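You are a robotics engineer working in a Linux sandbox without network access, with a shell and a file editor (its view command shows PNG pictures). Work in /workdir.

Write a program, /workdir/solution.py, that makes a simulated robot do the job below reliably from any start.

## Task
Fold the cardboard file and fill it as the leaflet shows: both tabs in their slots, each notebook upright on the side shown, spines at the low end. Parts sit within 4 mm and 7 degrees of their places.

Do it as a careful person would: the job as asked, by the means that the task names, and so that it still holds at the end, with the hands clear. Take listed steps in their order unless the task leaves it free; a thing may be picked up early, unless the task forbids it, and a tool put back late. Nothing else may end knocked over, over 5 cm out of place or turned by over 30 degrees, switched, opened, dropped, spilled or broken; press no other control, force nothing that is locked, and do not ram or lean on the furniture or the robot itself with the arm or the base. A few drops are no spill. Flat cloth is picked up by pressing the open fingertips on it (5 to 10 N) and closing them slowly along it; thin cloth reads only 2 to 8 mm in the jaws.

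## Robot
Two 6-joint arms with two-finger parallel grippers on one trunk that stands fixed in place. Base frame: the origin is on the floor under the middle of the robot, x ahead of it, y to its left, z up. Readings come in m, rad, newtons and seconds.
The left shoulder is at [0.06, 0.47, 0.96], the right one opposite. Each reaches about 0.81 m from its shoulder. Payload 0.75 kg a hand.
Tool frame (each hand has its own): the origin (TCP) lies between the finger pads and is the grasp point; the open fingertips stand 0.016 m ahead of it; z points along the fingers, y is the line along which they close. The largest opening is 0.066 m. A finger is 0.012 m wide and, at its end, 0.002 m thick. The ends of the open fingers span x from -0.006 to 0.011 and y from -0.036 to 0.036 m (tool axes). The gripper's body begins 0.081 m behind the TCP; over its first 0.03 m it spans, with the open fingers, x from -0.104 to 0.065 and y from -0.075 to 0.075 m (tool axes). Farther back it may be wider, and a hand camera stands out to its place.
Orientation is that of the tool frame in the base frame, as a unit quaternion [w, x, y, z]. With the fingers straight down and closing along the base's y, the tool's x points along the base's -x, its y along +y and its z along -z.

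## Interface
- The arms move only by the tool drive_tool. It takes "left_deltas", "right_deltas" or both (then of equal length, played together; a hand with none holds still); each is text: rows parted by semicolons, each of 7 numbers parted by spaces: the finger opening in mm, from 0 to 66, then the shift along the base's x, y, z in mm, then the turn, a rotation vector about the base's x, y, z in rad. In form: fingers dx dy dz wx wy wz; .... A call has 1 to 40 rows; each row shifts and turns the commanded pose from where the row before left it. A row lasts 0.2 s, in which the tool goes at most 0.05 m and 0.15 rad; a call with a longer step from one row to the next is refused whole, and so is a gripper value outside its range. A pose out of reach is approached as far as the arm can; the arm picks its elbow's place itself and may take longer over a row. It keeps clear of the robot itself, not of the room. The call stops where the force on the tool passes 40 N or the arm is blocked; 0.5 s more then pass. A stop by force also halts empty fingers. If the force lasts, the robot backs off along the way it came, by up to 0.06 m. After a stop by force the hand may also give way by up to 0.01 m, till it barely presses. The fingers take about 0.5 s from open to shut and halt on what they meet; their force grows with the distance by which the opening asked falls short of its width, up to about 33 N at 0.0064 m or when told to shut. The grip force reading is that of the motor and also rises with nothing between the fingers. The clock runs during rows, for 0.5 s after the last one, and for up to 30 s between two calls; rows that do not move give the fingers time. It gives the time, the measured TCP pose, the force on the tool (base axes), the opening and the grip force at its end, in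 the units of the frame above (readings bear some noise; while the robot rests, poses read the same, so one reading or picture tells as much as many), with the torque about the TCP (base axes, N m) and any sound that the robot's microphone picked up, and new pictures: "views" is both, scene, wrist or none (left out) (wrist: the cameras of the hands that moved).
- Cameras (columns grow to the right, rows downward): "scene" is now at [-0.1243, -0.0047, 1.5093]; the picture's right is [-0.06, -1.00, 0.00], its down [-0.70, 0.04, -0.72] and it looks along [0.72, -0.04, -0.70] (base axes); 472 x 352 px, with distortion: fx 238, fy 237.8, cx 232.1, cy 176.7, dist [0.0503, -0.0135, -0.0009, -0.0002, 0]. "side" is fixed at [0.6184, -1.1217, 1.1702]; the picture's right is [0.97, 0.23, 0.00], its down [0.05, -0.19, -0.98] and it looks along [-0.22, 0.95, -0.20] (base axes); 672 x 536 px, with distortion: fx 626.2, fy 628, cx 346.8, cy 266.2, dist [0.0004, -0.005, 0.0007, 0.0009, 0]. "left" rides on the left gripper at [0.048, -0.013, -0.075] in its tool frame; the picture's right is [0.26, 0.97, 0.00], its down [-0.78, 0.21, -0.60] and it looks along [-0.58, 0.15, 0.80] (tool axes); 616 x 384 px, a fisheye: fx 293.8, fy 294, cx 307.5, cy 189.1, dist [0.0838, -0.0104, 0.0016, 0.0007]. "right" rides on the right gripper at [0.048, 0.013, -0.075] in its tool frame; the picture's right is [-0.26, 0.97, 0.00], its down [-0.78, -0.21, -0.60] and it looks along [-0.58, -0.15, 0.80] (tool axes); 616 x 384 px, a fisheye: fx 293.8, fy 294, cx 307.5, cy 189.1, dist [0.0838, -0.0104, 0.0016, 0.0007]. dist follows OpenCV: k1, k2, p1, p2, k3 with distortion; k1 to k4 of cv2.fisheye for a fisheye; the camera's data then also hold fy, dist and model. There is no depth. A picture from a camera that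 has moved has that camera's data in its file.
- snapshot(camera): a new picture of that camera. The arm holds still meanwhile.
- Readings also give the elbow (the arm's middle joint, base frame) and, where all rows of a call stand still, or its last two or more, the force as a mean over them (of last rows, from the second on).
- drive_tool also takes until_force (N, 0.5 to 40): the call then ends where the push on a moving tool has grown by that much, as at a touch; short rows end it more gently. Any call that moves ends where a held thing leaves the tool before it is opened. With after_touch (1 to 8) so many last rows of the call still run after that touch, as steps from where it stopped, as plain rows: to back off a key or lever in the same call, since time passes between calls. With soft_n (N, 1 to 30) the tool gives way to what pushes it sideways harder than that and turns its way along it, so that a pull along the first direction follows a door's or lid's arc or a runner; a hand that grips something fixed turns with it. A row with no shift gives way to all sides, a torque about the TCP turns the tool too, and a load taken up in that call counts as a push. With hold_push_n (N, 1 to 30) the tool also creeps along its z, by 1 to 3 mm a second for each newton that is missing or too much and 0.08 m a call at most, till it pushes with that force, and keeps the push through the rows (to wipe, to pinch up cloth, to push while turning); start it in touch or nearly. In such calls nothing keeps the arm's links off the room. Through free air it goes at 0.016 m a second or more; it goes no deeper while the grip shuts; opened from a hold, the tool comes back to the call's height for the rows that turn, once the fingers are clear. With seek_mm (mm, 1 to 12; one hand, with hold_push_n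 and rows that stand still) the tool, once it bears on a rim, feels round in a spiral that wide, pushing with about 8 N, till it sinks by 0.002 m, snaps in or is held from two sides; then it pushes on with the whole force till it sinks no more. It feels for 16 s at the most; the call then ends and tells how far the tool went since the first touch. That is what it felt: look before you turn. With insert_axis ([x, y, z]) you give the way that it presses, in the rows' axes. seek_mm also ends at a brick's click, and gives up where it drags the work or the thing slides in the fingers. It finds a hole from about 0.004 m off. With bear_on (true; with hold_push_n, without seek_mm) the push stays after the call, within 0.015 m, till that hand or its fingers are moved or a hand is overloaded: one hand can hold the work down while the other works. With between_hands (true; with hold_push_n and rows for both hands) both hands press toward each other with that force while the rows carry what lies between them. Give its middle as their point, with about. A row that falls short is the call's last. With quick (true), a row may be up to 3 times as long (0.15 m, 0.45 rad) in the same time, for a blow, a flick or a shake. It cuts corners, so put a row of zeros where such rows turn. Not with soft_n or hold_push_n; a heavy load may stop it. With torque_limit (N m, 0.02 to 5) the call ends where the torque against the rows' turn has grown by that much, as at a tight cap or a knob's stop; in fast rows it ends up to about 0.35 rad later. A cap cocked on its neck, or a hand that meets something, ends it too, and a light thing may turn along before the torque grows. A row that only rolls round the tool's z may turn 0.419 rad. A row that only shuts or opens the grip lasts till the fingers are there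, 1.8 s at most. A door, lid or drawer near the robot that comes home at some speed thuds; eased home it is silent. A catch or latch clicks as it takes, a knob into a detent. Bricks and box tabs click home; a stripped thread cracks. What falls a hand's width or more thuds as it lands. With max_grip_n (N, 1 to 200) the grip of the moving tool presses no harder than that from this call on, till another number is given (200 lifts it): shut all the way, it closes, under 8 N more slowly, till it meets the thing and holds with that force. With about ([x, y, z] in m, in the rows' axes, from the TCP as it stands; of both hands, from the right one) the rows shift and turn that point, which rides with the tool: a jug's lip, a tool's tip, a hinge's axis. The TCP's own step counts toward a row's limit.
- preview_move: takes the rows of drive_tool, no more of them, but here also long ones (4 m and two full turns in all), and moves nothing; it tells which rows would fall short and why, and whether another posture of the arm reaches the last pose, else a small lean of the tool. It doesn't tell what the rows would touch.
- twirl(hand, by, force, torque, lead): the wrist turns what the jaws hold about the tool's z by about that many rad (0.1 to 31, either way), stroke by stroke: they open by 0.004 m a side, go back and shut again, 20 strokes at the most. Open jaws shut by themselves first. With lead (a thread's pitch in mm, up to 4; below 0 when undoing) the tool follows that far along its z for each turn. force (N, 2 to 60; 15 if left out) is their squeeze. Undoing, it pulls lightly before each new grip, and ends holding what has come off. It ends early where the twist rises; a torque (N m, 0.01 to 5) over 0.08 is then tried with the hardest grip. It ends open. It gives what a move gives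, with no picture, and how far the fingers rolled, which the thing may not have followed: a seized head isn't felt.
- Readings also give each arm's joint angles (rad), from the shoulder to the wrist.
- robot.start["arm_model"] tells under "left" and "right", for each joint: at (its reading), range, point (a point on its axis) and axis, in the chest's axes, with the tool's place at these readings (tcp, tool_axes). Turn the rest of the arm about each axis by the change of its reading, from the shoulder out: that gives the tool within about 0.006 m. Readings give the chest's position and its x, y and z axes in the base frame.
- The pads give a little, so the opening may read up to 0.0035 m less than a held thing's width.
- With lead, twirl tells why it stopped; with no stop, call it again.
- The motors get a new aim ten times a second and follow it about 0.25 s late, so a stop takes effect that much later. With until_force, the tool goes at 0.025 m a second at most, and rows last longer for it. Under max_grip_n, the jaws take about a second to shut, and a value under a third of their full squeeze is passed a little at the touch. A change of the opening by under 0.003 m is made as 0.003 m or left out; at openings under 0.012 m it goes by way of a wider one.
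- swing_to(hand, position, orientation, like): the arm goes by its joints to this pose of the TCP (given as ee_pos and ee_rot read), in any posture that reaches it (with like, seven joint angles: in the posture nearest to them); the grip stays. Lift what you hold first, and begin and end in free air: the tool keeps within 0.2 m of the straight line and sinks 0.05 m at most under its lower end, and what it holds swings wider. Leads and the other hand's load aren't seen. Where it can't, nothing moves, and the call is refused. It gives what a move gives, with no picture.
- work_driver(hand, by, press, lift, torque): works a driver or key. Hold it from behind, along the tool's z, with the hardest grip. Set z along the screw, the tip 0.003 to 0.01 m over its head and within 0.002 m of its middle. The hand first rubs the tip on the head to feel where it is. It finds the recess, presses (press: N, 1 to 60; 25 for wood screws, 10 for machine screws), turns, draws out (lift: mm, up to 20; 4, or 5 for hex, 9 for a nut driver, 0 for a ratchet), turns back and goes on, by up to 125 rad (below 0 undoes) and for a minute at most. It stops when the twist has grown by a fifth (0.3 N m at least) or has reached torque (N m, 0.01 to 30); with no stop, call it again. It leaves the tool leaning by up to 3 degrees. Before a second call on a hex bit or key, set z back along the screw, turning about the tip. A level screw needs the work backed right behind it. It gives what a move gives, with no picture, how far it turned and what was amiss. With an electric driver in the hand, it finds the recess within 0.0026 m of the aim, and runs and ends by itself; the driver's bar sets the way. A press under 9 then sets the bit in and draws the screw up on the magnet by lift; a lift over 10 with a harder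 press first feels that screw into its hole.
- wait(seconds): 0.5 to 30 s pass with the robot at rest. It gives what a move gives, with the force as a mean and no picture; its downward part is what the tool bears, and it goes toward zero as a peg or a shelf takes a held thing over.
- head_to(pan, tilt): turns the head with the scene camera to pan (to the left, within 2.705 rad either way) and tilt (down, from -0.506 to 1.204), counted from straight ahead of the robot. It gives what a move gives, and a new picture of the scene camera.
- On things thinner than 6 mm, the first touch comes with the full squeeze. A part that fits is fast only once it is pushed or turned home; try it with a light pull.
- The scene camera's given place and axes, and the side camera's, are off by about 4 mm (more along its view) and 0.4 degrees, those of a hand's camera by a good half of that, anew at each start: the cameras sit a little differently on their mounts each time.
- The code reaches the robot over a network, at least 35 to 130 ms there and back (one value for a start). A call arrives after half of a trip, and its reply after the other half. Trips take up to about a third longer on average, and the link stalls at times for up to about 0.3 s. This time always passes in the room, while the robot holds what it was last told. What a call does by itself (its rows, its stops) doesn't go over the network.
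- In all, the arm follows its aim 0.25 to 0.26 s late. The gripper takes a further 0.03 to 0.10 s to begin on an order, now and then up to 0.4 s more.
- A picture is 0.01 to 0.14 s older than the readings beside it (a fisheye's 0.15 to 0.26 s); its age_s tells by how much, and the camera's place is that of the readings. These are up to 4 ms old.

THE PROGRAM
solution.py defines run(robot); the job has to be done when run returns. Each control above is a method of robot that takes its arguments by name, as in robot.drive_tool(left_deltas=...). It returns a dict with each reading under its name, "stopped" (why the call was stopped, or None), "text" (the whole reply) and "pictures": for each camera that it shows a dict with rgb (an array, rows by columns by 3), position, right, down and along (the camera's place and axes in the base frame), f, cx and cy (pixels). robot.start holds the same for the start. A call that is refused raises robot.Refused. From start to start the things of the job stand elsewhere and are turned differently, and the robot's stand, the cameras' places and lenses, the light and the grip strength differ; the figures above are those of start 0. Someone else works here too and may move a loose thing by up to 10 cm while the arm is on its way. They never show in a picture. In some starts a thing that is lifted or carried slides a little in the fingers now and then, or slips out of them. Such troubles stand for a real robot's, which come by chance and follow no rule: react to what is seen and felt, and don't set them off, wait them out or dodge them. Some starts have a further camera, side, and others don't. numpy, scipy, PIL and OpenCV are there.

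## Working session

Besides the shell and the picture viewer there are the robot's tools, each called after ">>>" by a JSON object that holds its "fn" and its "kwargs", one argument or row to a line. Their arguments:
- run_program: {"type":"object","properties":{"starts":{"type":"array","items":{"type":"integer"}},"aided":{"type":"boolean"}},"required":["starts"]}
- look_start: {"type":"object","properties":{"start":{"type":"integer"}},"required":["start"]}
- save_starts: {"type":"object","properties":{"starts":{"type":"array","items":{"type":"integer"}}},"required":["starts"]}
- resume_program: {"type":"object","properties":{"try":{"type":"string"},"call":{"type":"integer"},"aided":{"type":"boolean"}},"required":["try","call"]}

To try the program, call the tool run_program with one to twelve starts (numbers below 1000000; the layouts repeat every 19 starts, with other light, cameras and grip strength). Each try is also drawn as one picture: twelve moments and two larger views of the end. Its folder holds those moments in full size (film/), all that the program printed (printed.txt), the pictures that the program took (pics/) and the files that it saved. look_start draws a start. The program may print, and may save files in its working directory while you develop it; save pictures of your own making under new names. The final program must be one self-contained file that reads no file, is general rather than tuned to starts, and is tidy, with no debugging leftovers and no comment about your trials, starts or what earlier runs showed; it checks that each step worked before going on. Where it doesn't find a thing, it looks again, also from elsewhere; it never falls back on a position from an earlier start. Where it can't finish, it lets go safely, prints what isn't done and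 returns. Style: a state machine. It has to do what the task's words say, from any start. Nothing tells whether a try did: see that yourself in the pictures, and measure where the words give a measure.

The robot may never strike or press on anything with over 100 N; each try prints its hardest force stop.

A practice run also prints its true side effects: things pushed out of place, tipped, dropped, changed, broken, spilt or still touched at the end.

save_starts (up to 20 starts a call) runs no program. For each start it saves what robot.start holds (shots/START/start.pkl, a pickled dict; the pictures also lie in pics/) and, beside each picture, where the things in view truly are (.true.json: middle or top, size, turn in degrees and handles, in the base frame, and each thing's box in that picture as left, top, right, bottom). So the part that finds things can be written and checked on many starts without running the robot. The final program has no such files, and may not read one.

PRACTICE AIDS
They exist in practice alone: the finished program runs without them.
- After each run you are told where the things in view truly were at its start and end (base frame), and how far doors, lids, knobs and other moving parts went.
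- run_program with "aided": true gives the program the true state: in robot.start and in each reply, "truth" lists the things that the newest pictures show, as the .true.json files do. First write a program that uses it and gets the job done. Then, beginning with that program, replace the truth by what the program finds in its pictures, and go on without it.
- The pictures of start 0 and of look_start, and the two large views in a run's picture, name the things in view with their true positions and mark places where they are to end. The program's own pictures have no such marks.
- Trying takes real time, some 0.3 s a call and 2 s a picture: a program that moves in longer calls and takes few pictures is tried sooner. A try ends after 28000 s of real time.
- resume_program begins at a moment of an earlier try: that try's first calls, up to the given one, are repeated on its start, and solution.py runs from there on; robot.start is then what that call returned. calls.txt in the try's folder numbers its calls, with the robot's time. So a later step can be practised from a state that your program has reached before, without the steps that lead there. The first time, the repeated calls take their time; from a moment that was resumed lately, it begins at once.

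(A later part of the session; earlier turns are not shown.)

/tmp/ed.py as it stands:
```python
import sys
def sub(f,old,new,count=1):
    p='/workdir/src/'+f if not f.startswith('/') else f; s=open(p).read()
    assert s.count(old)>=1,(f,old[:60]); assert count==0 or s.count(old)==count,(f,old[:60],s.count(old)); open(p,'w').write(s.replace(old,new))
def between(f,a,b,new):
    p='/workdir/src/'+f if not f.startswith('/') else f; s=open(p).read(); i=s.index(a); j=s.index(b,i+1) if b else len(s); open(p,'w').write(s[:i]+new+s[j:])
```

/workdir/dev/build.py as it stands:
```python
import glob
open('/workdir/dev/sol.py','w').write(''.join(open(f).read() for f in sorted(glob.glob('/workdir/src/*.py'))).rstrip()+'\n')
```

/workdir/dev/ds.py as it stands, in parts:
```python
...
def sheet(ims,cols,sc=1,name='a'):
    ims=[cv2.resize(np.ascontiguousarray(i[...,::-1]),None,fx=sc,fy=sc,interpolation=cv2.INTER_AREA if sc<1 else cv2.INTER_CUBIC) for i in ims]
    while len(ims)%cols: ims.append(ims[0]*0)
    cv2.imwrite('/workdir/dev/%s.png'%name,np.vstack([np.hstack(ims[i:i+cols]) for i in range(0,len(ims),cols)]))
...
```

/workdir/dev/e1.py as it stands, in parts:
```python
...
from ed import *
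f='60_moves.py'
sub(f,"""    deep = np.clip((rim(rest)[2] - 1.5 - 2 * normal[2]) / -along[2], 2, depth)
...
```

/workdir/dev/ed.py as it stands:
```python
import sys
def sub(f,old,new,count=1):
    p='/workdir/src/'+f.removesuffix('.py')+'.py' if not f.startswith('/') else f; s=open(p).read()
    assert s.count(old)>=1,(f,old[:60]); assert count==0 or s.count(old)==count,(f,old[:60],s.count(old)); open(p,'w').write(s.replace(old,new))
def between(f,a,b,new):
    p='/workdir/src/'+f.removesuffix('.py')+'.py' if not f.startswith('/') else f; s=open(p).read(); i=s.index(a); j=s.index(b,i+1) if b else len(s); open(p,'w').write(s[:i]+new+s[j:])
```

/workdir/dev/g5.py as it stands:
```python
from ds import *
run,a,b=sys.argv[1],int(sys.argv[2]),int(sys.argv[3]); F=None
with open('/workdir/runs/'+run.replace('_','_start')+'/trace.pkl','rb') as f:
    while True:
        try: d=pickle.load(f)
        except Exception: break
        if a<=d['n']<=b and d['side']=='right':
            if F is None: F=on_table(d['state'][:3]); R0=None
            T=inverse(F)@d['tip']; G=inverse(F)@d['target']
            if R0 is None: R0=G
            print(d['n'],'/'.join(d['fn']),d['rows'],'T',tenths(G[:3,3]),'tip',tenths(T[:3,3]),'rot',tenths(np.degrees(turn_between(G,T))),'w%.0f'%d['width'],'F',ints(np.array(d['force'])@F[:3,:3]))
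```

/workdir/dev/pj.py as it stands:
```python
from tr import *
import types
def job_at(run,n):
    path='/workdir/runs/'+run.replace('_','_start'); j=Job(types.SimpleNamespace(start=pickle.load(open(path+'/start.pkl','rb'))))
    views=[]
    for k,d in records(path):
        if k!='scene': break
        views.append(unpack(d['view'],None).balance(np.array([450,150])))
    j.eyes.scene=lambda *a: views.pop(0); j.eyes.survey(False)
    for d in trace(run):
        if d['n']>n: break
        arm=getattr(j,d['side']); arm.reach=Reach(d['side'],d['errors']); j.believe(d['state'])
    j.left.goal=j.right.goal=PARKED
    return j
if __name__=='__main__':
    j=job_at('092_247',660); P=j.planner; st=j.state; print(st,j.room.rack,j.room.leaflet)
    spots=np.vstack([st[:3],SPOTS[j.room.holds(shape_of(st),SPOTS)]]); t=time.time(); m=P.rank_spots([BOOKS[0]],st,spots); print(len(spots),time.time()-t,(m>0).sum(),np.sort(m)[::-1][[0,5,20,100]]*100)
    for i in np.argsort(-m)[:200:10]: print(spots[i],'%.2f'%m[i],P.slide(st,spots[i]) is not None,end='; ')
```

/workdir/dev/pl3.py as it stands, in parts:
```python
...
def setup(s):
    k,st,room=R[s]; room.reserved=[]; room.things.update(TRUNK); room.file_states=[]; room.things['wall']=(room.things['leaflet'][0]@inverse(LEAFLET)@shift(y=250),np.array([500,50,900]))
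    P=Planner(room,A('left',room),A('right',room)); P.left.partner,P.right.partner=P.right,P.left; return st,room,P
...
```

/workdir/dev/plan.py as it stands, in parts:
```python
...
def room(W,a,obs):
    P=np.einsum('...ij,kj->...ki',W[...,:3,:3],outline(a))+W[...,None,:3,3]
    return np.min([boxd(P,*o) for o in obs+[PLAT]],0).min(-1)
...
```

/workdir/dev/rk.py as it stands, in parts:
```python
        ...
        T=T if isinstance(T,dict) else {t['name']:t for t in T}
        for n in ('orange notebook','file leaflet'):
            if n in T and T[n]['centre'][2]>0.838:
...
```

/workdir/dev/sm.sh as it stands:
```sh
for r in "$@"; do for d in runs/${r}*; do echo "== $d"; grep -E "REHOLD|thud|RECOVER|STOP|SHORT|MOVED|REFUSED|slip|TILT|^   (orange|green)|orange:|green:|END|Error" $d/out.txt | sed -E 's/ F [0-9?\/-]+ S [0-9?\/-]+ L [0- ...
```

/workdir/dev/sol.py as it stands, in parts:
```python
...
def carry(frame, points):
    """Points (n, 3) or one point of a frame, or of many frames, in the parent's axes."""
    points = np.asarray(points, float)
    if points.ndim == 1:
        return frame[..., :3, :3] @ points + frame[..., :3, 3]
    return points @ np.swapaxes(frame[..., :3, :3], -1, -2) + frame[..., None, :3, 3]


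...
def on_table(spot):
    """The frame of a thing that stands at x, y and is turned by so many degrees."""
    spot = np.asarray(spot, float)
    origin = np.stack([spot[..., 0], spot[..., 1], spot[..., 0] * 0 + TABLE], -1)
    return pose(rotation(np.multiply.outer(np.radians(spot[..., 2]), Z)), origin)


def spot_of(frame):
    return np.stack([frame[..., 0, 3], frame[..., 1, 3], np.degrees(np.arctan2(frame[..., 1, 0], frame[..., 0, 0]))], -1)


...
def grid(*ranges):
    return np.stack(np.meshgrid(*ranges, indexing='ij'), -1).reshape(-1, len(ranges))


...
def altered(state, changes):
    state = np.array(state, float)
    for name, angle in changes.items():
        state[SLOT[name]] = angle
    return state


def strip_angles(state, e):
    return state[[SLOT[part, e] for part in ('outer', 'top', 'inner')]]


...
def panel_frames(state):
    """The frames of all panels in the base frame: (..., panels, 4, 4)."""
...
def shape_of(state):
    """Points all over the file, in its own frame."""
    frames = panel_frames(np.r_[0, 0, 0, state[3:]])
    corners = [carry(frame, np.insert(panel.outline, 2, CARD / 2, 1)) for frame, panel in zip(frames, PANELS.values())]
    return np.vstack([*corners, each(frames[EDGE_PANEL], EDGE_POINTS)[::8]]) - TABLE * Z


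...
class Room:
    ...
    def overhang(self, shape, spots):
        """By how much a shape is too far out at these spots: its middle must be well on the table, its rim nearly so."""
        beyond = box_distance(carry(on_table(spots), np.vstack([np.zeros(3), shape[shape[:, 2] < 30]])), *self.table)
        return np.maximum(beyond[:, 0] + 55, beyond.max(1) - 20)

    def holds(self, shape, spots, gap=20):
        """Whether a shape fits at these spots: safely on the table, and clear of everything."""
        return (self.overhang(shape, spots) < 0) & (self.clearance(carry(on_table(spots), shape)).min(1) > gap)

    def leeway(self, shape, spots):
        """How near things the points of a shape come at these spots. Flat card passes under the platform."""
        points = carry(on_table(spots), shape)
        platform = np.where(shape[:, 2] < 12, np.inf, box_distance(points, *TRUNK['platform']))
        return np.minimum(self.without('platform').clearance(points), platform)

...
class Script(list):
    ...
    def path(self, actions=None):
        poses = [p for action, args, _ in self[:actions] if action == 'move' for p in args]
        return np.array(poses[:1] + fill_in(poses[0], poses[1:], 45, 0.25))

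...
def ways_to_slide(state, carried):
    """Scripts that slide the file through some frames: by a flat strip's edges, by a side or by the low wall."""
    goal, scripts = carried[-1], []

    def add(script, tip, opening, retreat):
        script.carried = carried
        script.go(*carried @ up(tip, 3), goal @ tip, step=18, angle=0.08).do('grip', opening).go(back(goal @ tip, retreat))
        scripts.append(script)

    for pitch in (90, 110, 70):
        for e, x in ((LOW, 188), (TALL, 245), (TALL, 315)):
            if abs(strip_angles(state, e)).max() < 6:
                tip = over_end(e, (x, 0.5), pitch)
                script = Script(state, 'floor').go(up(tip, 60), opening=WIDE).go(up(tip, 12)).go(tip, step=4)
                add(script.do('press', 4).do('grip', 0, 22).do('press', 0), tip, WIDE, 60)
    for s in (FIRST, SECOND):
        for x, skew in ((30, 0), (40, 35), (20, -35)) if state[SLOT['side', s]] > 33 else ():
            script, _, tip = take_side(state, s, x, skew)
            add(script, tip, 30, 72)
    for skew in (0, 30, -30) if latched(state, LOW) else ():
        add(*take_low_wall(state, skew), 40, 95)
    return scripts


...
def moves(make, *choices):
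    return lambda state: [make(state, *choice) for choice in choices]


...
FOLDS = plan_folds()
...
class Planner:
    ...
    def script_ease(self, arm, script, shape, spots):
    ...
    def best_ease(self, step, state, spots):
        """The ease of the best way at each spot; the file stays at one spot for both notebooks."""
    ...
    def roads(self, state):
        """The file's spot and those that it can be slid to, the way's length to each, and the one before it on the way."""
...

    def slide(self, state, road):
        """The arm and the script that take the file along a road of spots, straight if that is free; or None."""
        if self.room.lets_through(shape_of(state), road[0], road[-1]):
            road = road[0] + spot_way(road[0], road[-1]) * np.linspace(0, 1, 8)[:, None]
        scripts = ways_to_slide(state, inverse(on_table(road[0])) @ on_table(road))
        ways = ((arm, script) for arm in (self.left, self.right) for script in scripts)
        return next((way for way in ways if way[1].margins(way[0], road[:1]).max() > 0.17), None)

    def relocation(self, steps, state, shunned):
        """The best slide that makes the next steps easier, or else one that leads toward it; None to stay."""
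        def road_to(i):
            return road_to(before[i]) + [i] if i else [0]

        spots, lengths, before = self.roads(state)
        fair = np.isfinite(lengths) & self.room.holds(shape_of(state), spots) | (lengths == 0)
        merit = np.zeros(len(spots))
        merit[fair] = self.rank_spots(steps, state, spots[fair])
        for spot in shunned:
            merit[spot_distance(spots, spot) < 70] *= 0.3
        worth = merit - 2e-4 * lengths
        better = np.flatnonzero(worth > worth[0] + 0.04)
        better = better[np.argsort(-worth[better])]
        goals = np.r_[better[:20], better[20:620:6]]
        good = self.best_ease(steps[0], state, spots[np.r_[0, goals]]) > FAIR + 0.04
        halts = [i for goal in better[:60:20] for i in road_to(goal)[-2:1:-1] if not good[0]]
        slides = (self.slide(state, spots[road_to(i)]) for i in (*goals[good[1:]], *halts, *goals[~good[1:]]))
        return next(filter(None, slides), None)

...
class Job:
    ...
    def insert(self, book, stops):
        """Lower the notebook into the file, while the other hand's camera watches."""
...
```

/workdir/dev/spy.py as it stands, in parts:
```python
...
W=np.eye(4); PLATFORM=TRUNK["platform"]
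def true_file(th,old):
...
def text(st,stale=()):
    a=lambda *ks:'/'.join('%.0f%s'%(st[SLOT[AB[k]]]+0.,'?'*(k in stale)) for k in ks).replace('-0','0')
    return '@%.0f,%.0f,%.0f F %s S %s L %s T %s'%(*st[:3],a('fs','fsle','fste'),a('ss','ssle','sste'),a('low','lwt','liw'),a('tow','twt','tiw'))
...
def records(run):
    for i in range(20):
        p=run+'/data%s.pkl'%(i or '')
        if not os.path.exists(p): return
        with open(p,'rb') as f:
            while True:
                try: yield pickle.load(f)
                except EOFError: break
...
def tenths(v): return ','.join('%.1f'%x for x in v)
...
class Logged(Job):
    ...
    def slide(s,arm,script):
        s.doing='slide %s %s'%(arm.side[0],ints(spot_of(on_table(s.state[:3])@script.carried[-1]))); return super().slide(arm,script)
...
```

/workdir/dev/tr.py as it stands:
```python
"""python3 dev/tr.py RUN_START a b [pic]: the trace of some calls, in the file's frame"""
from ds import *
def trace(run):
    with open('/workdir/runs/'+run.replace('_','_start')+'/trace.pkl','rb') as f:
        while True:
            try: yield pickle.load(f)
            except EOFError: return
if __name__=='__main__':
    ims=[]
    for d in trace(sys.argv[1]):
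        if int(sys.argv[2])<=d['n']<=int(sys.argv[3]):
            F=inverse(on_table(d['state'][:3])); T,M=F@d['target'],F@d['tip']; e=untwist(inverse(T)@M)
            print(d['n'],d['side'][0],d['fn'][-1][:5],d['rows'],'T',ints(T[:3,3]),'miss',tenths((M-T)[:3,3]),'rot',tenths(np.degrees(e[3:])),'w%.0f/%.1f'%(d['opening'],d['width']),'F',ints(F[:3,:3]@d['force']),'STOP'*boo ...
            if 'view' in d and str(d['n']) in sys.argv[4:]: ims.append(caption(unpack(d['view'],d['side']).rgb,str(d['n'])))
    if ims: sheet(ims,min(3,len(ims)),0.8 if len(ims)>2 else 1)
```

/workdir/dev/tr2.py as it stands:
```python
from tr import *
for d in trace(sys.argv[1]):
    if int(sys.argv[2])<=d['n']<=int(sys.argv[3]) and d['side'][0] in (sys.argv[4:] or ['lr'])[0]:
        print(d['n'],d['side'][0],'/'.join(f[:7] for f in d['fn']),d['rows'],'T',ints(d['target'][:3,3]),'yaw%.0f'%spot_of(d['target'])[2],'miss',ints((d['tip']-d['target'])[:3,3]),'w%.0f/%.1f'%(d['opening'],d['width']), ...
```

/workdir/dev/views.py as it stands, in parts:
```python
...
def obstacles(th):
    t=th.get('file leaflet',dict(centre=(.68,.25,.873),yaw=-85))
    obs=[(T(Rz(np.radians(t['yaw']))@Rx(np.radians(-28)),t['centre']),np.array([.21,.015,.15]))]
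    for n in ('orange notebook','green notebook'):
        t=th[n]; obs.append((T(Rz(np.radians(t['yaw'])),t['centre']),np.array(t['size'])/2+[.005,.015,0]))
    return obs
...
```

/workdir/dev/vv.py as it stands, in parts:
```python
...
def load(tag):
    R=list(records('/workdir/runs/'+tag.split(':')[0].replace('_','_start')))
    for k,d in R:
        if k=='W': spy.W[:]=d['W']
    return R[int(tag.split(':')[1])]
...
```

```bash
cd /workdir; python3 dev/g5.py 097_260 775 836 | cut -c1-130; sh dev/sm.sh 097_start261 097_start257 097_start264 097_start267 | grep -v "held2\| r2 " | cut -c1-150
```

```text
783 reach/move 1 T -4.1,25.1,408.5 tip -5.1,26.2,404.7 rot -0.7,0.3,0.0 w24 F 0,-10,-8
784 reach/move 8 T -4.1,25.1,350.5 tip -5.3,26.4,346.2 rot -0.4,0.4,0.1 w24 F -1,0,-3
785 reach/move 2 T -4.1,10.1,348.5 tip -5.8,13.3,343.2 rot -0.5,0.4,0.4 w24 F 1,12,-6
796 reach/move 1 T -5.3,10.7,346.9 tip -6.0,11.7,344.8 rot -0.1,0.2,-0.1 w24 F 1,-8,-6
797 reach/move 3 T -5.3,10.7,335.9 tip -6.4,11.8,334.7 rot -0.1,0.0,0.1 w24 F 0,1,-2
798 reach/move 3 T -5.3,10.7,324.9 tip -6.2,10.2,325.4 rot -0.0,0.1,0.2 w24 F -1,2,-3
799 reach/move 3 T -5.3,10.7,313.9 tip -5.5,11.0,315.4 rot 0.2,0.2,0.1 w24 F 0,1,-3
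800 reach/move 3 T -5.3,10.7,302.9 tip -4.5,10.4,300.8 rot -0.1,-0.1,-0.2 w24 F 0,1,-3
801 reach/move 3 T -5.3,10.7,288.9 tip -4.9,10.3,287.1 rot -0.3,0.2,-0.0 w24 F 0,1,-2
802 reach/move 3 T -5.3,10.7,274.9 tip -4.9,10.8,276.2 rot 0.3,0.1,-0.1 w24 F 0,1,-3
803 reach/move 3 T -5.3,10.7,260.9 tip -5.3,11.0,261.3 rot 0.2,0.1,-0.0 w24 F 0,0,-4
804 reach/move 3 T -5.3,12.2,249.9 tip -6.4,12.7,249.4 rot 0.0,-0.2,0.1 w24 F 0,0,-3
805 reach/move 3 T -5.3,13.7,238.9 tip -6.0,13.5,238.6 rot -0.4,-0.3,0.1 w24 F -1,-6,-3
806 reach/move 3 T -5.3,13.7,225.6 tip -3.7,13.5,226.5 rot 0.0,-0.3,0.1 w24 F 0,0,-4
807 reach/move 3 T -5.3,13.7,212.3 tip -4.6,13.6,213.4 rot 0.1,-0.3,0.1 w24 F 0,0,-2
808 reach/move 3 T -5.3,13.7,198.9 tip -5.1,14.1,202.9 rot -0.3,-0.4,0.3 w24 F -1,1,0
809 reach/move 2 T -5.3,13.7,194.9 tip -5.1,14.4,202.9 rot -0.3,-0.4,0.4 w24 F 0,-5,7
810 relax/move 1 T -5.1,14.4,202.9 tip -5.2,14.1,202.6 rot -0.3,0.1,-0.0 w24 F 1,-2,0
811 set_down/grip 1 T -5.1,14.4,202.9 tip -5.1,13.9,202.4 rot -0.6,0.1,-0.0 w34 F -1,0,0
823 leave/grip 1 T -5.1,14.4,202.9 tip -4.8,13.8,202.5 rot -0.5,0.1,-0.1 w37 F 1,-2,0
824 leave/move 9 T -5.1,14.4,253.9 tip -5.6,13.6,252.1 rot -0.0,0.0,-0.5 w37 F 1,1,-3
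825 leave/grip 1 T -5.1,14.4,253.9 tip -5.5,13.0,253.2 rot 0.1,-0.0,-0.7 w66 F 1,0,-3
826 park/swing 1 T -5.6,-37.6,534.8 tip -5.5,-38.3,535.0 rot 0.0,-0.1,-0.3 w66 F 0,0,-1
827 park/swing 1 T 134.1,-419.1,356.9 tip 134.3,-420.0,355.7 rot -0.3,0.3,-0.0 w66 F 6,1,3
== runs/097_start261
 324 slide l 440,200,-20 @442,197,-20 STOP the force on the tool passed its limit at 40 N
 522 latch low wall:1(0.29) @483,75,-112 !lwt+11,liw-11 v3 slip REHOLD w14
 564 latch low wall:0(0.38) @486,64,-111 e3 slip click
 671 latch tall wall:0(0.28) @405,178,121 slip click
 orange l2 @6.2,-1.9,-0.5 yaw -0.5 err 0.9,0.2,-0.2 yaw 0.6 (file err 2.3,-1.8,0.3)
 orange l2 @-0.8,-2.5,-0.5 yaw 0.4 err -0.2,0.3,0.4 yaw -0.6 (file err 0.5,-0.8,0.3)
 831 orange:(75, -16),(0, 160),1(0.30) @319,119,91 (file err 0.6,-1.2,-0.2) (file err -0.7,-0.3,-0.1)
 orange l2 @-0.9,-2.5,-0.5 yaw 0.4 err -0.2,-0.3,0.4 yaw -0.8 
 green l2 @0.5,2.0,0.0 yaw 0.5 err -0.0,0.9,-0.3 yaw -0.6 (file err 1.6,0.8,-0.2)
 green l2 @-0.5,0.0,0.0 yaw -0.5 err 0.7,1.0,-0.5 yaw -0.2 (file err 0.4,0.4,-0.3)
 940 green:(72, 0),(0, 212),1(0.30) @319,119,91 (file err -0.1,0.4,-0.0) (file err 0.3,-0.2,0.2)
 orange l2 @-0.8,-2.5,-0.5 yaw 0.5 err -1.0,1.3,0.3 yaw -0.4 
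 green l2 @-0.5,0.0,0.0 yaw -0.5 err 0.4,1.5,-0.2 yaw -0.0 
END (look) sim 1726 real 2124 cpu 436
== runs/097_start257
 517 latch low wall:0(0.45) @445,129,-117 v3 REHOLD w27
 575 latch low wall:1(0.44) @441,140,-111 !fsle+19 v3 REHOLD w27
 634 latch low wall:0(0.31) @405,34,-131 click slip
 770 latch tall wall:0(0.38) @506,140,121 v3 slip slip REHOLD w11
 824 latch tall wall:2(0.26) @508,140,121 slip click
 orange r3 err -0.9,1.2,0.2 yaw -0.2 
 orange l2 @2.0,-0.4,-0.5 yaw 0.2 err -0.8,-0.4,0.4 yaw 0.2 (file err -0.5,-0.9,0.6)
 985 orange:(15, 3),(0, 160),0(0.40) @337,2,80 (file err -0.2,0.2,0.3) (file err 0.0,-0.5,0.5)
 orange l2 @2.0,-0.4,-0.5 yaw 0.2 err -0.4,-0.1,0.5 yaw -0.1 
 green l2 @0.6,0.3,0.0 yaw 0.2 err 1.5,0.2,-0.5 yaw -0.1 (file err 0.1,-1.2,0.2)
 green l2 @-2.9,-2.4,0.0 yaw 0.2 err 0.2,0.3,-0.4 yaw 0.3 (file err -0.2,-0.4,0.4)
 green l2 @-0.7,2.1,0.0 yaw 1.2 err -0.1,-0.6,-0.7 yaw -0.2 (file err 0.1,-0.7,0.5)
 green l2 @-0.2,-0.9,0.0 yaw 0.2 err 0.0,0.2,-0.7 yaw 0.1 (file err -0.0,-0.7,0.4)
1133 green:(15, 3),(185, 156),0(0.31) @337,2,80 (file err 0.2,-1.6,-0.2) (file err -0.3,-0.5,0.4)
 orange l3 @1.8,-0.5,-0.5 yaw 0.2 err -0.4,-0.2,0.4 yaw 0.6 
 green l2 @-0.2,-0.9,0.0 yaw 0.2 err 0.9,0.5,-0.8 yaw 0.1 
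END (look) sim 2194 real 2638 cpu 640
== runs/097_start264
 504 latch low wall:0(0.33) @430,260,-62 !sste-11 slip slip click
 611 latch tall wall:0(0.28) @420,214,130 slip click
 orange l2 @1.4,-1.4,-0.5 yaw -0.4 err 0.3,-0.6,-0.3 yaw 0.3 (file err 0.8,-0.7,0.3)
 752 orange:(88, -14),(0, 160),0(0.25) @338,100,50 (file err 1.0,-1.0,0.2) (file err 1.2,-1.0,-0.0)
 orange l2 @1.4,-1.4,-0.5 yaw -0.4 err 0.4,-0.7,0.4 yaw -0.1 
 green l2 @2.9,-1.0,0.0 yaw 0.5 err 0.4,-0.2,-0.1 yaw -0.1 (file err 1.5,-1.0,0.3)
 green l2 @-2.0,0.1,0.0 yaw 0.5 err 1.1,0.4,-0.3 yaw 0.0 (file err 1.1,-1.1,0.1)
 green l2 @-1.3,-0.6,0.0 yaw 0.5 err 1.4,1.0,-0.2 yaw 0.3 (file err 1.1,-0.5,0.2)
 881 green:(72, 0),(0, 212),0(0.37) @338,100,50 (file err 1.3,-0.6,0.2) (file err 0.8,-1.0,0.1)
 orange l4 @1.3,-1.4,-0.5 yaw -0.5 err 1.4,-1.0,0.5 yaw 0.3 
 green l2 @-1.3,-0.6,0.0 yaw 0.5 err 1.1,-0.5,-0.1 yaw 0.2 
END (look) sim 1823 real 2275 cpu 579
== runs/097_start267
 65 (look) @350,122,-70 v4 RECOVER(the file is not where it should be)
 531 latch low wall:0(0.43) @430,14,-109 slip click slip
 624 latch tall wall:4(0.34) @436,11,-111 slip slip click
 orange l2 @-1.4,1.4,-0.5 yaw 1.3 err -0.1,1.5,0.3 yaw -1.1 (file err -0.7,2.0,-0.2)
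 764 orange:(75, -16),(0, 160),1(0.39) @359,-78,-30 (file err -0.2,1.7,0.1) (file err -0.2,1.8,-0.1)
 orange l2 @-1.4,1.4,-0.5 yaw 1.3 err 0.3,-0.0,0.0 yaw -0.6 
 green l2 @3.5,0.1,0.0 yaw -0.7 err -0.3,2.2,-0.5 yaw -2.8 (file err -0.0,2.2,-0.3)
 green l4 @-1.0,2.2,0.0 yaw 0.4 err -0.0,2.2,-0.5 yaw -2.2 (file err -0.2,1.9,-0.3)
 877 green:(82, -5),(0, 212),1(0.28) @361,-73,-27 (file err -0.5,1.6,0.1) (file err -1.1,2.6,-0.5)
 orange l2 @-1.4,1.2,-0.5 yaw 0.4 err -0.5,0.4,0.4 yaw 0.4 
 green l2 @-1.0,2.2,0.0 yaw 0.4 err 0.4,-0.2,-0.8 yaw 0.5 
END (look) sim 1706 real 2110 cpu 464
```

```bash
cd /workdir; cat > dev/mv.py <<'E'
from vv import *
for run in sys.argv[1:]:
    R=list(records('/workdir/runs/'+run.replace('_','_start'))); spy.W[:]=[d for k,d in R if k=='W'][-1]['W']; st=None; print(run)
    for i,(k,d) in enumerate(R):
        if 'truth' in d and k!='scene':
            st=true_file(d['truth'],st)[0]; T=d['truth']
            if i>len(R)-18: print(i,k,d.get('book',''),d['side'],tenths(st[:3]),T['orange notebook']['centre'],T['orange notebook']['yaw'],T['green notebook']['centre'])
E
python3 dev/mv.py 097_260 097_267; python3 dev/tr2.py 097_260 740 783 | cut -c1-110
```

```text
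097_260
61 book orange left 399.7,-39.9,-10.3 [0.385, -0.045, 0.835] -10.0 [0.716, -0.19, 0.855]
62 file  left 399.7,-39.9,-10.3 [0.385, -0.045, 0.835] -10.0 [0.716, -0.19, 0.855]
63 book orange left 400.4,-39.8,-10.3 [0.384, -0.05, 0.835] -10.0 [0.716, -0.19, 0.855]
64 file  left 400.4,-39.8,-10.3 [0.384, -0.05, 0.835] -10.0 [0.716, -0.19, 0.855]
65 file  left 400.4,-39.8,-10.3 [0.384, -0.05, 0.835] -10.0 [0.716, -0.19, 0.855]
66 book orange left 400.4,-39.8,-10.3 [0.384, -0.05, 0.835] -10.0 [0.716, -0.19, 0.855]
67 book green right 400.4,-39.8,-10.3 [0.384, -0.05, 0.835] -10.0 [0.716, -0.19, 0.855]
68 hover  right 400.4,-39.8,-10.3 [0.384, -0.05, 0.835] -10.0 [0.716, -0.19, 0.855]
69 book green left 400.4,-39.8,-10.3 [0.384, -0.05, 0.835] -10.0 [0.393, -0.008, 1.058]
70 file  left 400.4,-39.8,-10.3 [0.384, -0.05, 0.835] -10.0 [0.392, -0.007, 1.057]
71 book green left 400.4,-39.8,-10.3 [0.384, -0.05, 0.835] -10.0 [0.389, -0.022, 0.997]
72 file  left 400.4,-39.8,-10.3 [0.384, -0.05, 0.835] -10.0 [0.389, -0.022, 0.999]
73 book green left 406.0,-40.3,-10.8 [0.387, -0.05, 0.835] -11.0 [0.396, -0.023, 0.848]
74 file  left 406.0,-40.3,-10.8 [0.387, -0.05, 0.835] -11.0 [0.396, -0.023, 0.848]
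75 file  left 406.0,-40.3,-10.8 [0.387, -0.05, 0.835] -11.0 [0.396, -0.023, 0.848]
76 book orange left 406.0,-40.3,-10.8 [0.387, -0.05, 0.835] -11.0 [0.396, -0.023, 0.848]
77 book green left 406.0,-40.3,-10.8 [0.387, -0.05, 0.835] -11.0 [0.396, -0.023, 0.848]
097_267
64 book orange left 358.8,-77.7,-30.3 [0.351, -0.08, 0.835] -29.0 [0.696, -0.194, 0.855]
65 file  left 358.8,-77.7,-30.3 [0.351, -0.08, 0.835] -29.0 [0.696, -0.194, 0.855]
66 file  left 358.8,-77.7,-30.3 [0.351, -0.08, 0.835] -29.0 [0.696, -0.194, 0.855]
67 book orange left 358.8,-77.7,-30.3 [0.351, -0.08, 0.835] -29.0 [0.696, -0.194, 0.855]
68 book green right 358.8,-77.7,-30.3 [0.351, -0.08, 0.835] -29.0 [0.696, -0.194, 0.855]
69 hover  right 358.8,-77.7,-30.3 [0.351, -0.08, 0.835] -29.0 [0.696, -0.194, 0.855]
70 book green left 358.8,-77.7,-30.3 [0.351, -0.08, 0.835] -29.0 [0.371, -0.043, 1.059]
71 file  left 358.8,-77.7,-30.3 [0.351, -0.08, 0.835] -29.0 [0.371, -0.042, 1.058]
72 book green left 358.8,-77.7,-30.3 [0.351, -0.08, 0.835] -29.0 [0.362, -0.057, 0.994]
73 file  left 358.8,-77.7,-30.3 [0.351, -0.08, 0.835] -29.0 [0.362, -0.057, 0.996]
74 book green left 358.9,-77.7,-30.3 [0.351, -0.08, 0.835] -29.0 [0.369, -0.059, 0.848]
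75 file  left 358.9,-77.7,-30.3 [0.351, -0.08, 0.835] -29.0 [0.369, -0.059, 0.848]
76 book green left 361.4,-73.1,-27.4 [0.354, -0.076, 0.835] -27.0 [0.368, -0.05, 0.848]
77 file  left 361.4,-73.1,-27.4 [0.354, -0.076, 0.835] -27.0 [0.368, -0.05, 0.848]
78 file  left 361.4,-73.1,-27.4 [0.354, -0.076, 0.835] -27.0 [0.368, -0.05, 0.848]
79 book orange left 361.4,-73.1,-27.4 [0.354, -0.076, 0.835] -27.0 [0.368, -0.05, 0.848]
80 book green left 361.4,-73.1,-27.4 [0.354, -0.076, 0.835] -27.0 [0.368, -0.05, 0.848]
740 r park/swing 1 T 382,-68,1254 yaw91 miss 0,-1,1 w66/65.7 F 0,-1,-2 
741 r park/swing 1 T 456,-474,1097 yaw-180 miss 0,-1,-2 w66/65.7 F 4,0,2 
742 l travel/swing 1 T 425,71,932 yaw155 miss 0,0,1 w66/65.7 F -9,5,-1 
743 l look/grip 1 T 425,71,932 yaw155 miss 0,-1,1 w66/65.7 F -9,6,-1 
744 l travel/swing 1 T 357,111,1051 yaw150 miss 0,0,-2 w66/65.7 F 6,-5,1 
745 l travel/swing 1 T 250,-59,993 yaw179 miss 0,1,1 w66/65.7 F -3,11,-3 
746 l look/grip 1 T 250,-59,993 yaw179 miss 0,0,1 w66/65.7 F -3,8,-1 
747 l travel/swing 1 T 223,-24,1029 yaw166 miss 1,-1,-1 w66/65.7 F 2,-10,3 
748 l look/grip 1 T 223,-24,1029 yaw166 miss 1,-1,-2 w66/65.7 F 3,-10,2 
749 l travel/swing 1 T 409,49,1034 yaw173 miss 0,0,1 w66/65.7 F -10,6,-4 
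750 l look/grip 1 T 409,49,1034 yaw173 miss 0,0,1 w66/65.7 F -10,5,-4 
752 l park/swing 1 T 349,94,1142 yaw167 miss 0,0,-2 w66/65.7 F 8,-7,5 
753 l park/swing 1 T 447,467,1100 yaw-179 miss 1,0,-1 w66/65.7 F 6,0,4 
754 r travel/swing 1 T 564,-188,999 yaw-180 miss 1,0,1 w66/65.7 F -6,-4,-2 
755 r look/grip 1 T 564,-188,999 yaw-180 miss 2,2,2 w66/65.7 F -6,-6,-2 
756 r travel/swing 1 T 666,-324,972 yaw-103 miss 0,0,1 w66/65.7 F -10,-1,-3 
757 r look/grip 1 T 666,-324,972 yaw-103 miss 0,0,2 w66/65.7 F -10,0,-2 
758 r travel/swing 1 T 657,-228,1165 yaw-154 miss 1,1,-3 w66/65.7 F 8,3,2 
759 r travel/swing 1 T 655,-224,997 yaw-156 miss 0,1,0 w66/65.7 F 2,1,2 
760 r look/grip 1 T 655,-224,997 yaw-156 miss -1,1,-1 w66/65.7 F 1,1,4 
761 r take/grip 1 T 655,-224,997 yaw-156 miss -1,1,-1 w44/43.7 F 0,1,1 
762 r take/move 12 T 723,-194,941 yaw-156 miss 0,0,0 w44/43.7 F -7,-3,1 
763 r take/grip 1 T 723,-194,941 yaw-156 miss 1,0,0 w0/23.6 F -7,-4,2 
764 r reach/move 2 T 724,-194,950 yaw-157 miss 1,2,-7 w0/23.6 F -1,1,-10 
765 r reach/move 19 T 623,-239,950 yaw-157 miss 1,-1,-6 w0/23.6 F 8,4,-10 
766 r reach/move 1 T 623,-239,950 yaw-157 miss 0,-1,-6 w0/23.6 F 7,4,-10 
767 r reach/move 12 T 623,-239,1018 yaw-157 miss 1,-1,-5 w0/23.6 F 0,1,-11 
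768 r reach/move 5 T 623,-239,1082 yaw-157 miss 1,-1,-5 w0/23.6 F 0,1,-10 
769 r reach/move 4 T 586,-201,1103 yaw-162 miss 2,1,-5 w0/23.6 F 2,1,-8 
770 r reach/move 4 T 549,-163,1124 yaw-168 miss 2,1,-6 w0/23.6 F -4,-3,-7 
771 r reach/move 4 T 512,-125,1145 yaw-174 miss 0,2,-4 w0/23.6 F -3,-6,-6 
772 r reach/move 4 T 475,-88,1145 yaw-179 miss 0,1,-3 w0/23.6 F -2,-6,-7 
773 r reach/move 4 T 438,-50,1145 yaw175 miss -1,1,-4 w0/23.6 F -2,-9,-8 
774 r reach/move 4 T 401,-12,1148 yaw169 miss 0,1,-3 w0/23.6 F -2,-11,-8 
775 l travel/swing 1 T 371,156,1159 yaw124 miss 0,0,0 w66/65.7 F -7,3,-6 
776 l look/grip 1 T 371,156,1159 yaw124 miss 0,-1,0 w66/65.7 F -6,3,-5 
777 l travel/swing 1 T 391,160,1165 yaw120 miss -1,-1,1 w66/65.7 F -7,3,-5 
778 l look/grip 1 T 391,160,1165 yaw120 miss 0,0,1 w66/65.7 F -7,3,-6 
779 l travel/swing 1 T 423,127,1025 yaw153 miss 0,0,1 w66/65.7 F -4,2,1 
780 l look/grip 1 T 423,127,1025 yaw153 miss 1,0,-1 w66/65.7 F -3,2,1 
781 l travel/swing 1 T 427,101,1015 yaw165 miss 1,-1,1 w66/65.7 F -8,5,-2 
782 l look/grip 1 T 427,101,1015 yaw165 miss 2,-1,1 w66/65.7 F -8,5,-2 
783 r reach/move 1 T 401,-12,1148 yaw166 miss -1,1,-4 w0/23.6 F -2,-10,-8 
```

```bash
cd /workdir; python3 dev/tr2.py 097_260 785 823 l | cut -c1-110; python3 dev/vv.py 097_260:71 097_260:73 097_260:72 097_260:74
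```

```text
786 l travel/swing 1 T 447,467,1100 yaw-179 miss 1,0,-1 w66/65.7 F 6,0,3 
787 l travel/swing 1 T 407,136,1118 yaw135 miss 0,0,1 w66/65.7 F -9,4,-5 
788 l look/grip 1 T 407,136,1118 yaw135 miss 0,0,1 w66/65.7 F -8,4,-5 
789 l travel/swing 1 T 397,132,1132 yaw117 miss 1,0,0 w66/65.7 F 0,0,-3 
790 l look/grip 1 T 397,132,1132 yaw117 miss 1,0,0 w66/65.7 F 0,0,-4 
791 l travel/swing 1 T 448,110,969 yaw156 miss 0,0,0 w66/65.7 F 2,0,2 
792 l look/grip 1 T 448,110,969 yaw156 miss 0,0,-1 w66/65.7 F 2,-1,2 
793 l travel/swing 1 T 447,467,1100 yaw-179 miss 1,0,-1 w66/65.7 F 6,-1,4 
794 l travel/swing 1 T 373,107,934 yaw169 miss 0,0,-1 w66/65.7 F 2,0,3 
795 l look/grip 1 T 373,107,934 yaw169 miss 0,0,-1 w66/65.7 F 2,0,3 
812 l travel/swing 1 T 418,122,944 yaw135 miss 1,0,0 w66/65.7 F -7,3,0 
813 l look/grip 1 T 418,122,944 yaw135 miss 1,0,0 w66/65.7 F -3,0,0 
814 l travel/swing 1 T 438,113,988 yaw112 miss 0,0,1 w66/65.7 F -11,6,-3 
815 l look/grip 1 T 438,113,988 yaw112 miss 1,0,1 w66/65.7 F -10,6,-4 
816 l travel/swing 1 T 447,467,1100 yaw-179 miss 1,0,-1 w66/65.7 F 6,0,4 
817 l travel/swing 1 T 401,92,933 yaw171 miss 1,0,1 w66/65.7 F -5,3,0 
818 l look/grip 1 T 401,92,933 yaw171 miss 1,-1,1 w66/65.7 F -5,3,1 
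819 l travel/swing 1 T 447,467,1100 yaw-179 miss 0,0,-2 w66/65.7 F 5,0,2 
820 l travel/swing 1 T 374,108,957 yaw170 miss 0,1,-1 w66/65.7 F 1,0,2 
821 l look/grip 1 T 374,108,957 yaw170 miss 0,0,-1 w66/65.7 F 2,1,2 
822 l travel/swing 1 T 447,467,1100 yaw-179 miss 1,0,0 w66/65.7 F 0,0,-3 
```

View /workdir/dev/a.png

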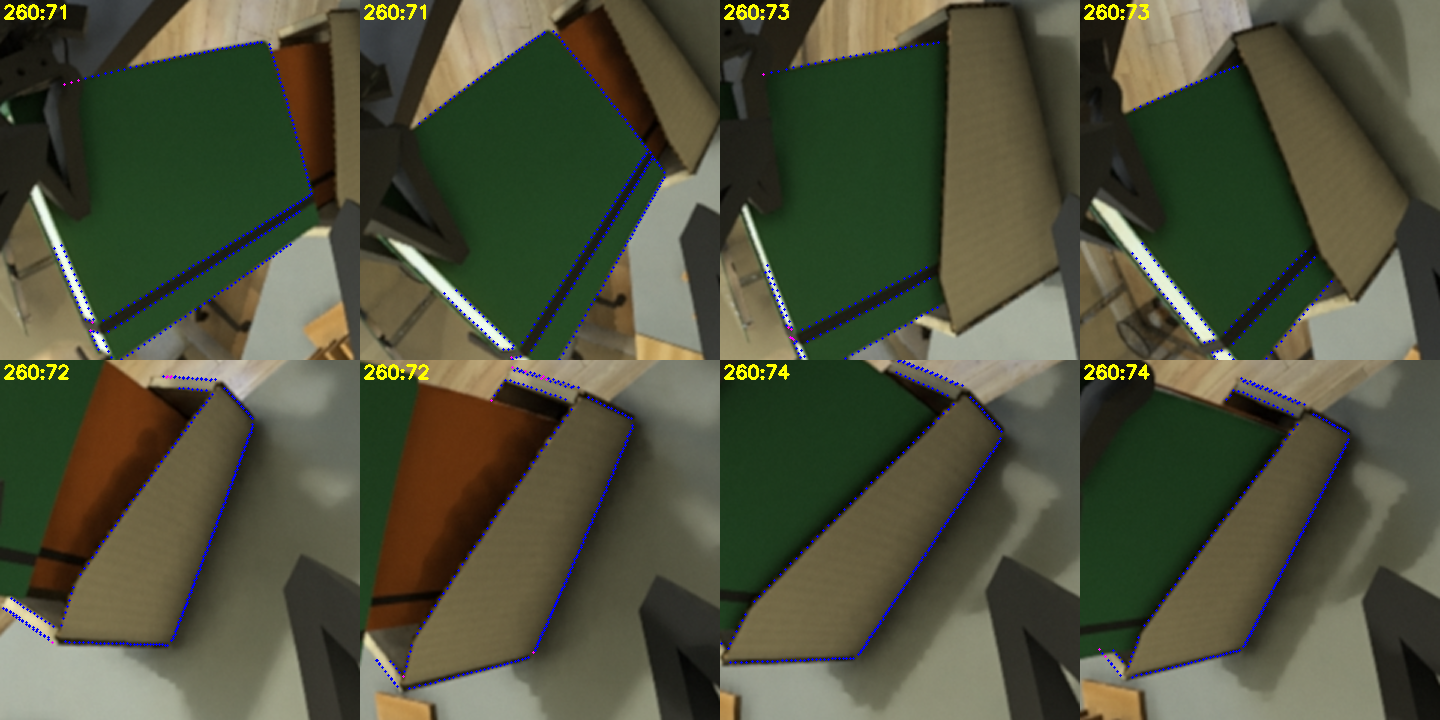

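```bash
cd /workdir; cat > dev/pl6.py <<'E'
from pj import *
j=job_at(sys.argv[1],int(sys.argv[2])); P=j.planner; st=j.state; room=j.room; steps=[f for f in FOLDS if not f.done(st)]+list(BOOKS); shape=shape_of(st)
spots,lengths,before=P.roads(st); fair=np.isfinite(lengths)&room.holds(shape,spots); allfree=SPOTS[room.holds(shape,SPOTS)]
print(text(st),steps[0].name,len(spots),np.isfinite(lengths).sum(),fair.sum(),len(allfree),'table',spot_of(room.table[0]),room.table[1],'rack',room.rack,'leaflet',room.leaflet)
print('here: leeway',room.leeway(shape,st[None,:3]).min(),'overhang',room.overhang(shape,st[None,:3]))
e=P.best_ease(steps[0],st,spots[fair]); o=np.argsort(-e)[:8]
for k in o: print(spots[fair][k],'%.2f'%e[k],'%.0f'%lengths[fair][k],end='; ')
print(); e=P.best_ease(steps[0],st,allfree); o=np.argsort(-e)[:12]
for k in o: print(allfree[k],'%.2f'%e[k],end='; ')
im=np.full((1000,1000,3),255,np.uint8); px=lambda p:np.int32(np.stack([700-p[...,1],1000-p[...,0]],-1))
for name,(F,h) in [*room.things.items(),('table',room.table)]: cv2.polylines(im,[cv2.convexHull(px(carry(F,grid((-1,1),(-1,1),(-1,1))*h)))],True,(0,0,0))
for sp,c in ((st[:3],(255,0,0)),(allfree[o[0]],(0,160,0)),(allfree[o[-1]],(0,0,255))):
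    for F,p in zip(panel_frames(np.r_[sp,st[3:]]),PANELS.values()): cv2.polylines(im,[px(carry(F,np.insert(p.outline,2,0,1)))],True,c)
sheet([im],1,0.7)
E
python3 dev/pl6.py 097_263 211
```

```text
@338,236,-71 F 21/30/4 S 21/29/6 L 3/-4/2 T 1/-6/5 raise the first side 417 178 77 127 table [598.2 246.5 -44.9] [ 490.  415. 1000.] rack [616.  -66.   59.2] leaflet [545.  320.6 -39.9]
here: leeway 45.70268524218653 overhang [-72.1]
[400. 220. -30.] 0.40 281; [420. 200. -30.] 0.40 325; [420. 180. -20.] 0.34 312; [420. 160. -20.] 0.29 339; [440. 160. -20.] 0.25 344; [420. 180. -10.] 0.24 334; [420. 160. -10.] 0.23 327; [420. 140. -10.] 0.22 347; 
[400 220 -30] 0.40; [420 200 -30] 0.40; [360 160 100] 0.38; [380 120 110] 0.38; [360 140 100] 0.38; [380  20 110] 0.37; [380  60 110] 0.37; [380  80 110] 0.37; [400  60 110] 0.37; [380  40 110] 0.37; [400  80 110] 0.37; [380 100 110] 0.37; 
```

View /workdir/dev/a.png

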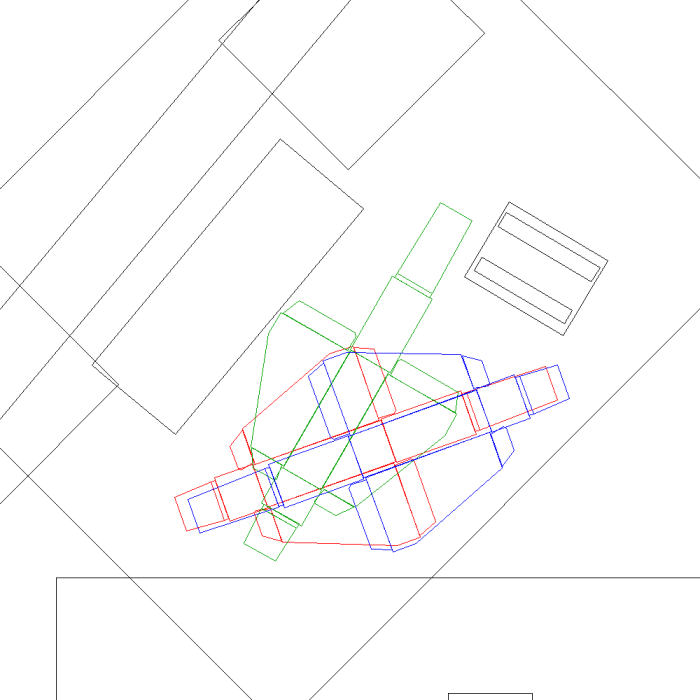

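View /workdir/runs/097_start263/film/11_521s.png

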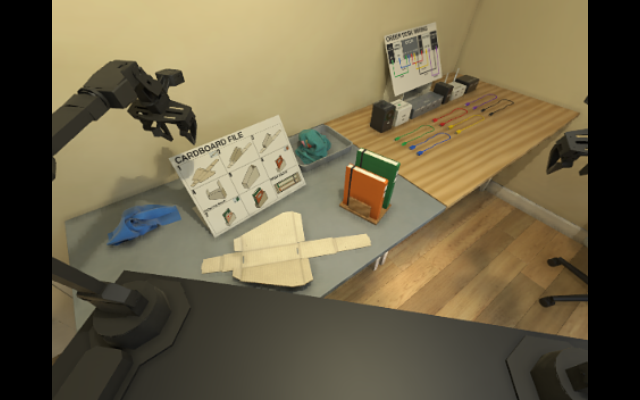

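```bash
cd /workdir; cat > dev/pl7.py <<'E'
from pl3 import *
for s in map(int,sys.argv[1:]):
    st,room,P=setup(s); txt='%d: '%s
    for i,f in enumerate(FOLDS):
        shape=shape_of(st); free=SPOTS[room.holds(shape,SPOTS)]; free=free[::max(1,len(free)//300)]; scripts=f.moves(st)
        L,R=[np.max([P.script_ease(arm,sc,shape,free) for sc in scripts],0) for arm in (P.left,P.right)]
        txt+='%d:%d/%d/%d '%(i,(L>.19).sum(),(np.maximum(L,R)>.19).sum(),len(free)); st=altered(st,f.result)
    print(txt,flush=True)
E
(python3 dev/pl7.py 16 0 > dev/p2.txt &); python3 dev/pl7.py 8 7; sleep 5; cat dev/p2.txt
```

```text
8: 0:110/110/233 1:47/55/234 2:196/235/298 3:92/179/298 4:63/70/352 5:26/34/457 6:37/48/457 7:231/240/508 8:127/196/326 9:61/92/326 10:253/284/364 11:179/184/365 12:113/122/368 13:232/281/369 14:58/107/371 15:41/63/301 16:76/149/307 17:60/95/322 18:55/106/303 19:63/101/310 20:216/253/302 21:216/259/307 
7: 0:87/87/117 1:43/43/118 2:189/189/245 3:109/109/245 4:70/70/340 5:95/95/306 6:109/109/306 7:115/115/365 8:163/163/315 9:127/127/315 10:268/268/356 11:253/253/356 12:238/238/356 13:257/257/356 14:289/289/356 15:129/129/333 16:30/30/350 17:23/23/336 18:46/46/315 19:26/27/320 20:254/254/311 21:271/271/312 
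16: 0:39/39/77 1:7/7/77 2:86/89/98 3:18/40/99 4:34/34/120 5:15/17/182 6:13/13/182 7:125/125/215 8:143/172/342 9:67/77/342 10:261/269/427 11:238/238/436 12:160/160/438 13:287/306/440 14:66/80/440 15:47/50/351 16:63/118/311 17:54/80/320 18:38/79/320 19:62/79/305 20:252/258/315 21:240/256/302 
0: 0:181/185/417 1:74/79/418 2:303/323/509 3:163/251/512 4:104/104/308 5:42/60/395 6:70/71/395 7:224/229/444 8:161/215/386 9:108/115/386 10:198/209/323 11:156/173/325 12:116/127/325 13:196/229/325 14:66/81/325 15:38/55/311 16:72/123/317 17:48/78/310 18:47/89/313 19:43/66/303 20:196/222/303 21:220/255/305 
```

```bash
cd /workdir; cat > dev/edit.py <<'E'
from ed import *
sub('60_moves','''            if abs(strip_angles(state, e)).max() < 6:
''','''            if abs(np.cumsum(strip_angles(state, e))[::2]).max() < 9:
''')
sub('70_plan','''    def slide(self, state, road):
        """The arm and the script that take the file along a road of spots, straight if that is free; or None."""''','''    def slide(self, state, road, least):
        """The arm and the script that take the file along a road of spots with some ease, straight if that is free; or None."""''')
sub('70_plan','road[:1]).max() > 0.17), None)','road[:1]).max() > least), None)')
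between('70_plan','        slides = (self.slide(',None,'''        goals = *goals[good[1:]], *halts, *goals[~good[1:]]
        slides = (self.slide(state, spots[road_to(i)], least) for least in (0.17, 0.06)[:2 - good[0]] for i in goals)
        return next(filter(None, slides), None)
''')
E
python3 dev/edit.py && python3 dev/build.py; cat dev/tb.py; python3 - <<'E'
import sys; sys.path.insert(0,'dev')
from pj import *
j=job_at('097_263',211); st=j.state; steps=[f for f in FOLDS if not f.done(st)]
for k in range(3):
    r=j.planner.relocation(steps[:4],st,[])
    if not r: break
    st=st.copy(); st[:3]=spot_of(on_table(st[:3])@r[1].carried[-1]); print(r[0].side,st[:3],j.planner.best_ease(steps[0],st,st[None,:3])*100)
E
```

```text
"""table maps for all recorded surveys; rebuilds S.pkl"""
from pj import *
from multiprocessing import Pool
def rect(v,sc=4):
    P=np.insert(grid(np.arange(1000,100,-sc),np.arange(800,-600,-sc)),2,TABLE,1); q=v.project(P).reshape(int(900/sc),-1,2).astype(np.float32)
    return cv2.remap(v.rgb,q[...,0],q[...,1],cv2.INTER_LINEAR)
OLD={r[2][0]:r[2][1:] for r in pickle.load(open('/workdir/dev/S.pkl','rb'))}
def one(run):
    V=[]
    for k,d in records(run):
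        if k!='scene': break
        V.append(unpack(d['view'],None).balance(np.array([450,150])))
    if len(V)<3: return None
    room=Room(); e=Eyes(None,room); W=V[:3]; e.scene=lambda *a: W.pop(0)
    tag=os.path.basename(run).replace('start','')
    try:
        if tag in OLD: st,room=OLD[tag]; room.things={k:v for k,v in room.things.items() if k[0]!='clutter'}; map_table(room,V[:3][::-1],st)
        else: st=e.survey(False)
    except Trouble as t: print(run,t); return None
    im=rect(V[2]); f=lambda P:np.int32(np.c_[800-P[:,1],1000-P[:,0]]/4)
    for n,(F,h) in [('t',room.table),*room.things.items()]:
        if n=='t' or n[0]=='clutter': cv2.polylines(im,[f(carry(F,np.array([(-1,-1,0),(1,-1,0),(1,1,0),(-1,1,0)])*h))],True,(255,0,0) if n=='t' else (0,0,255),1)
    tag=os.path.basename(run).replace('start',''); return tag,st,room,caption(im,'%s L%d'%(tag,int(tag[4:])%19))
if __name__=='__main__':
    runs={}
    for r in sorted(glob.glob('/workdir/runs/0[6-9]*_*')+glob.glob('/workdir/runs/1*_*')):
        if os.path.exists(r+'/data.pkl') and next(records(r))[0]=='scene': runs[int(r.split('start')[1])]=r
    R=[r for r in Pool(2).map(one,list(runs.values()),1) if r]; R.sort(key=lambda r:(int(r[0][4:])%19,r[0]))
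    pickle.dump([(0,0,r[:3]) for r in R],open('/workdir/dev/S.pkl','wb')); print(len(R),len(runs)); pickle.dump([r[3] for r in R],open('/tmp/T.pkl','wb'))
    sheet(list({int(r[0][4:])%19:r[3] for r in R}.values()),4,1)
left [400. 220. -30.] [40.]
left [420. 200. -30.] [40.]
```

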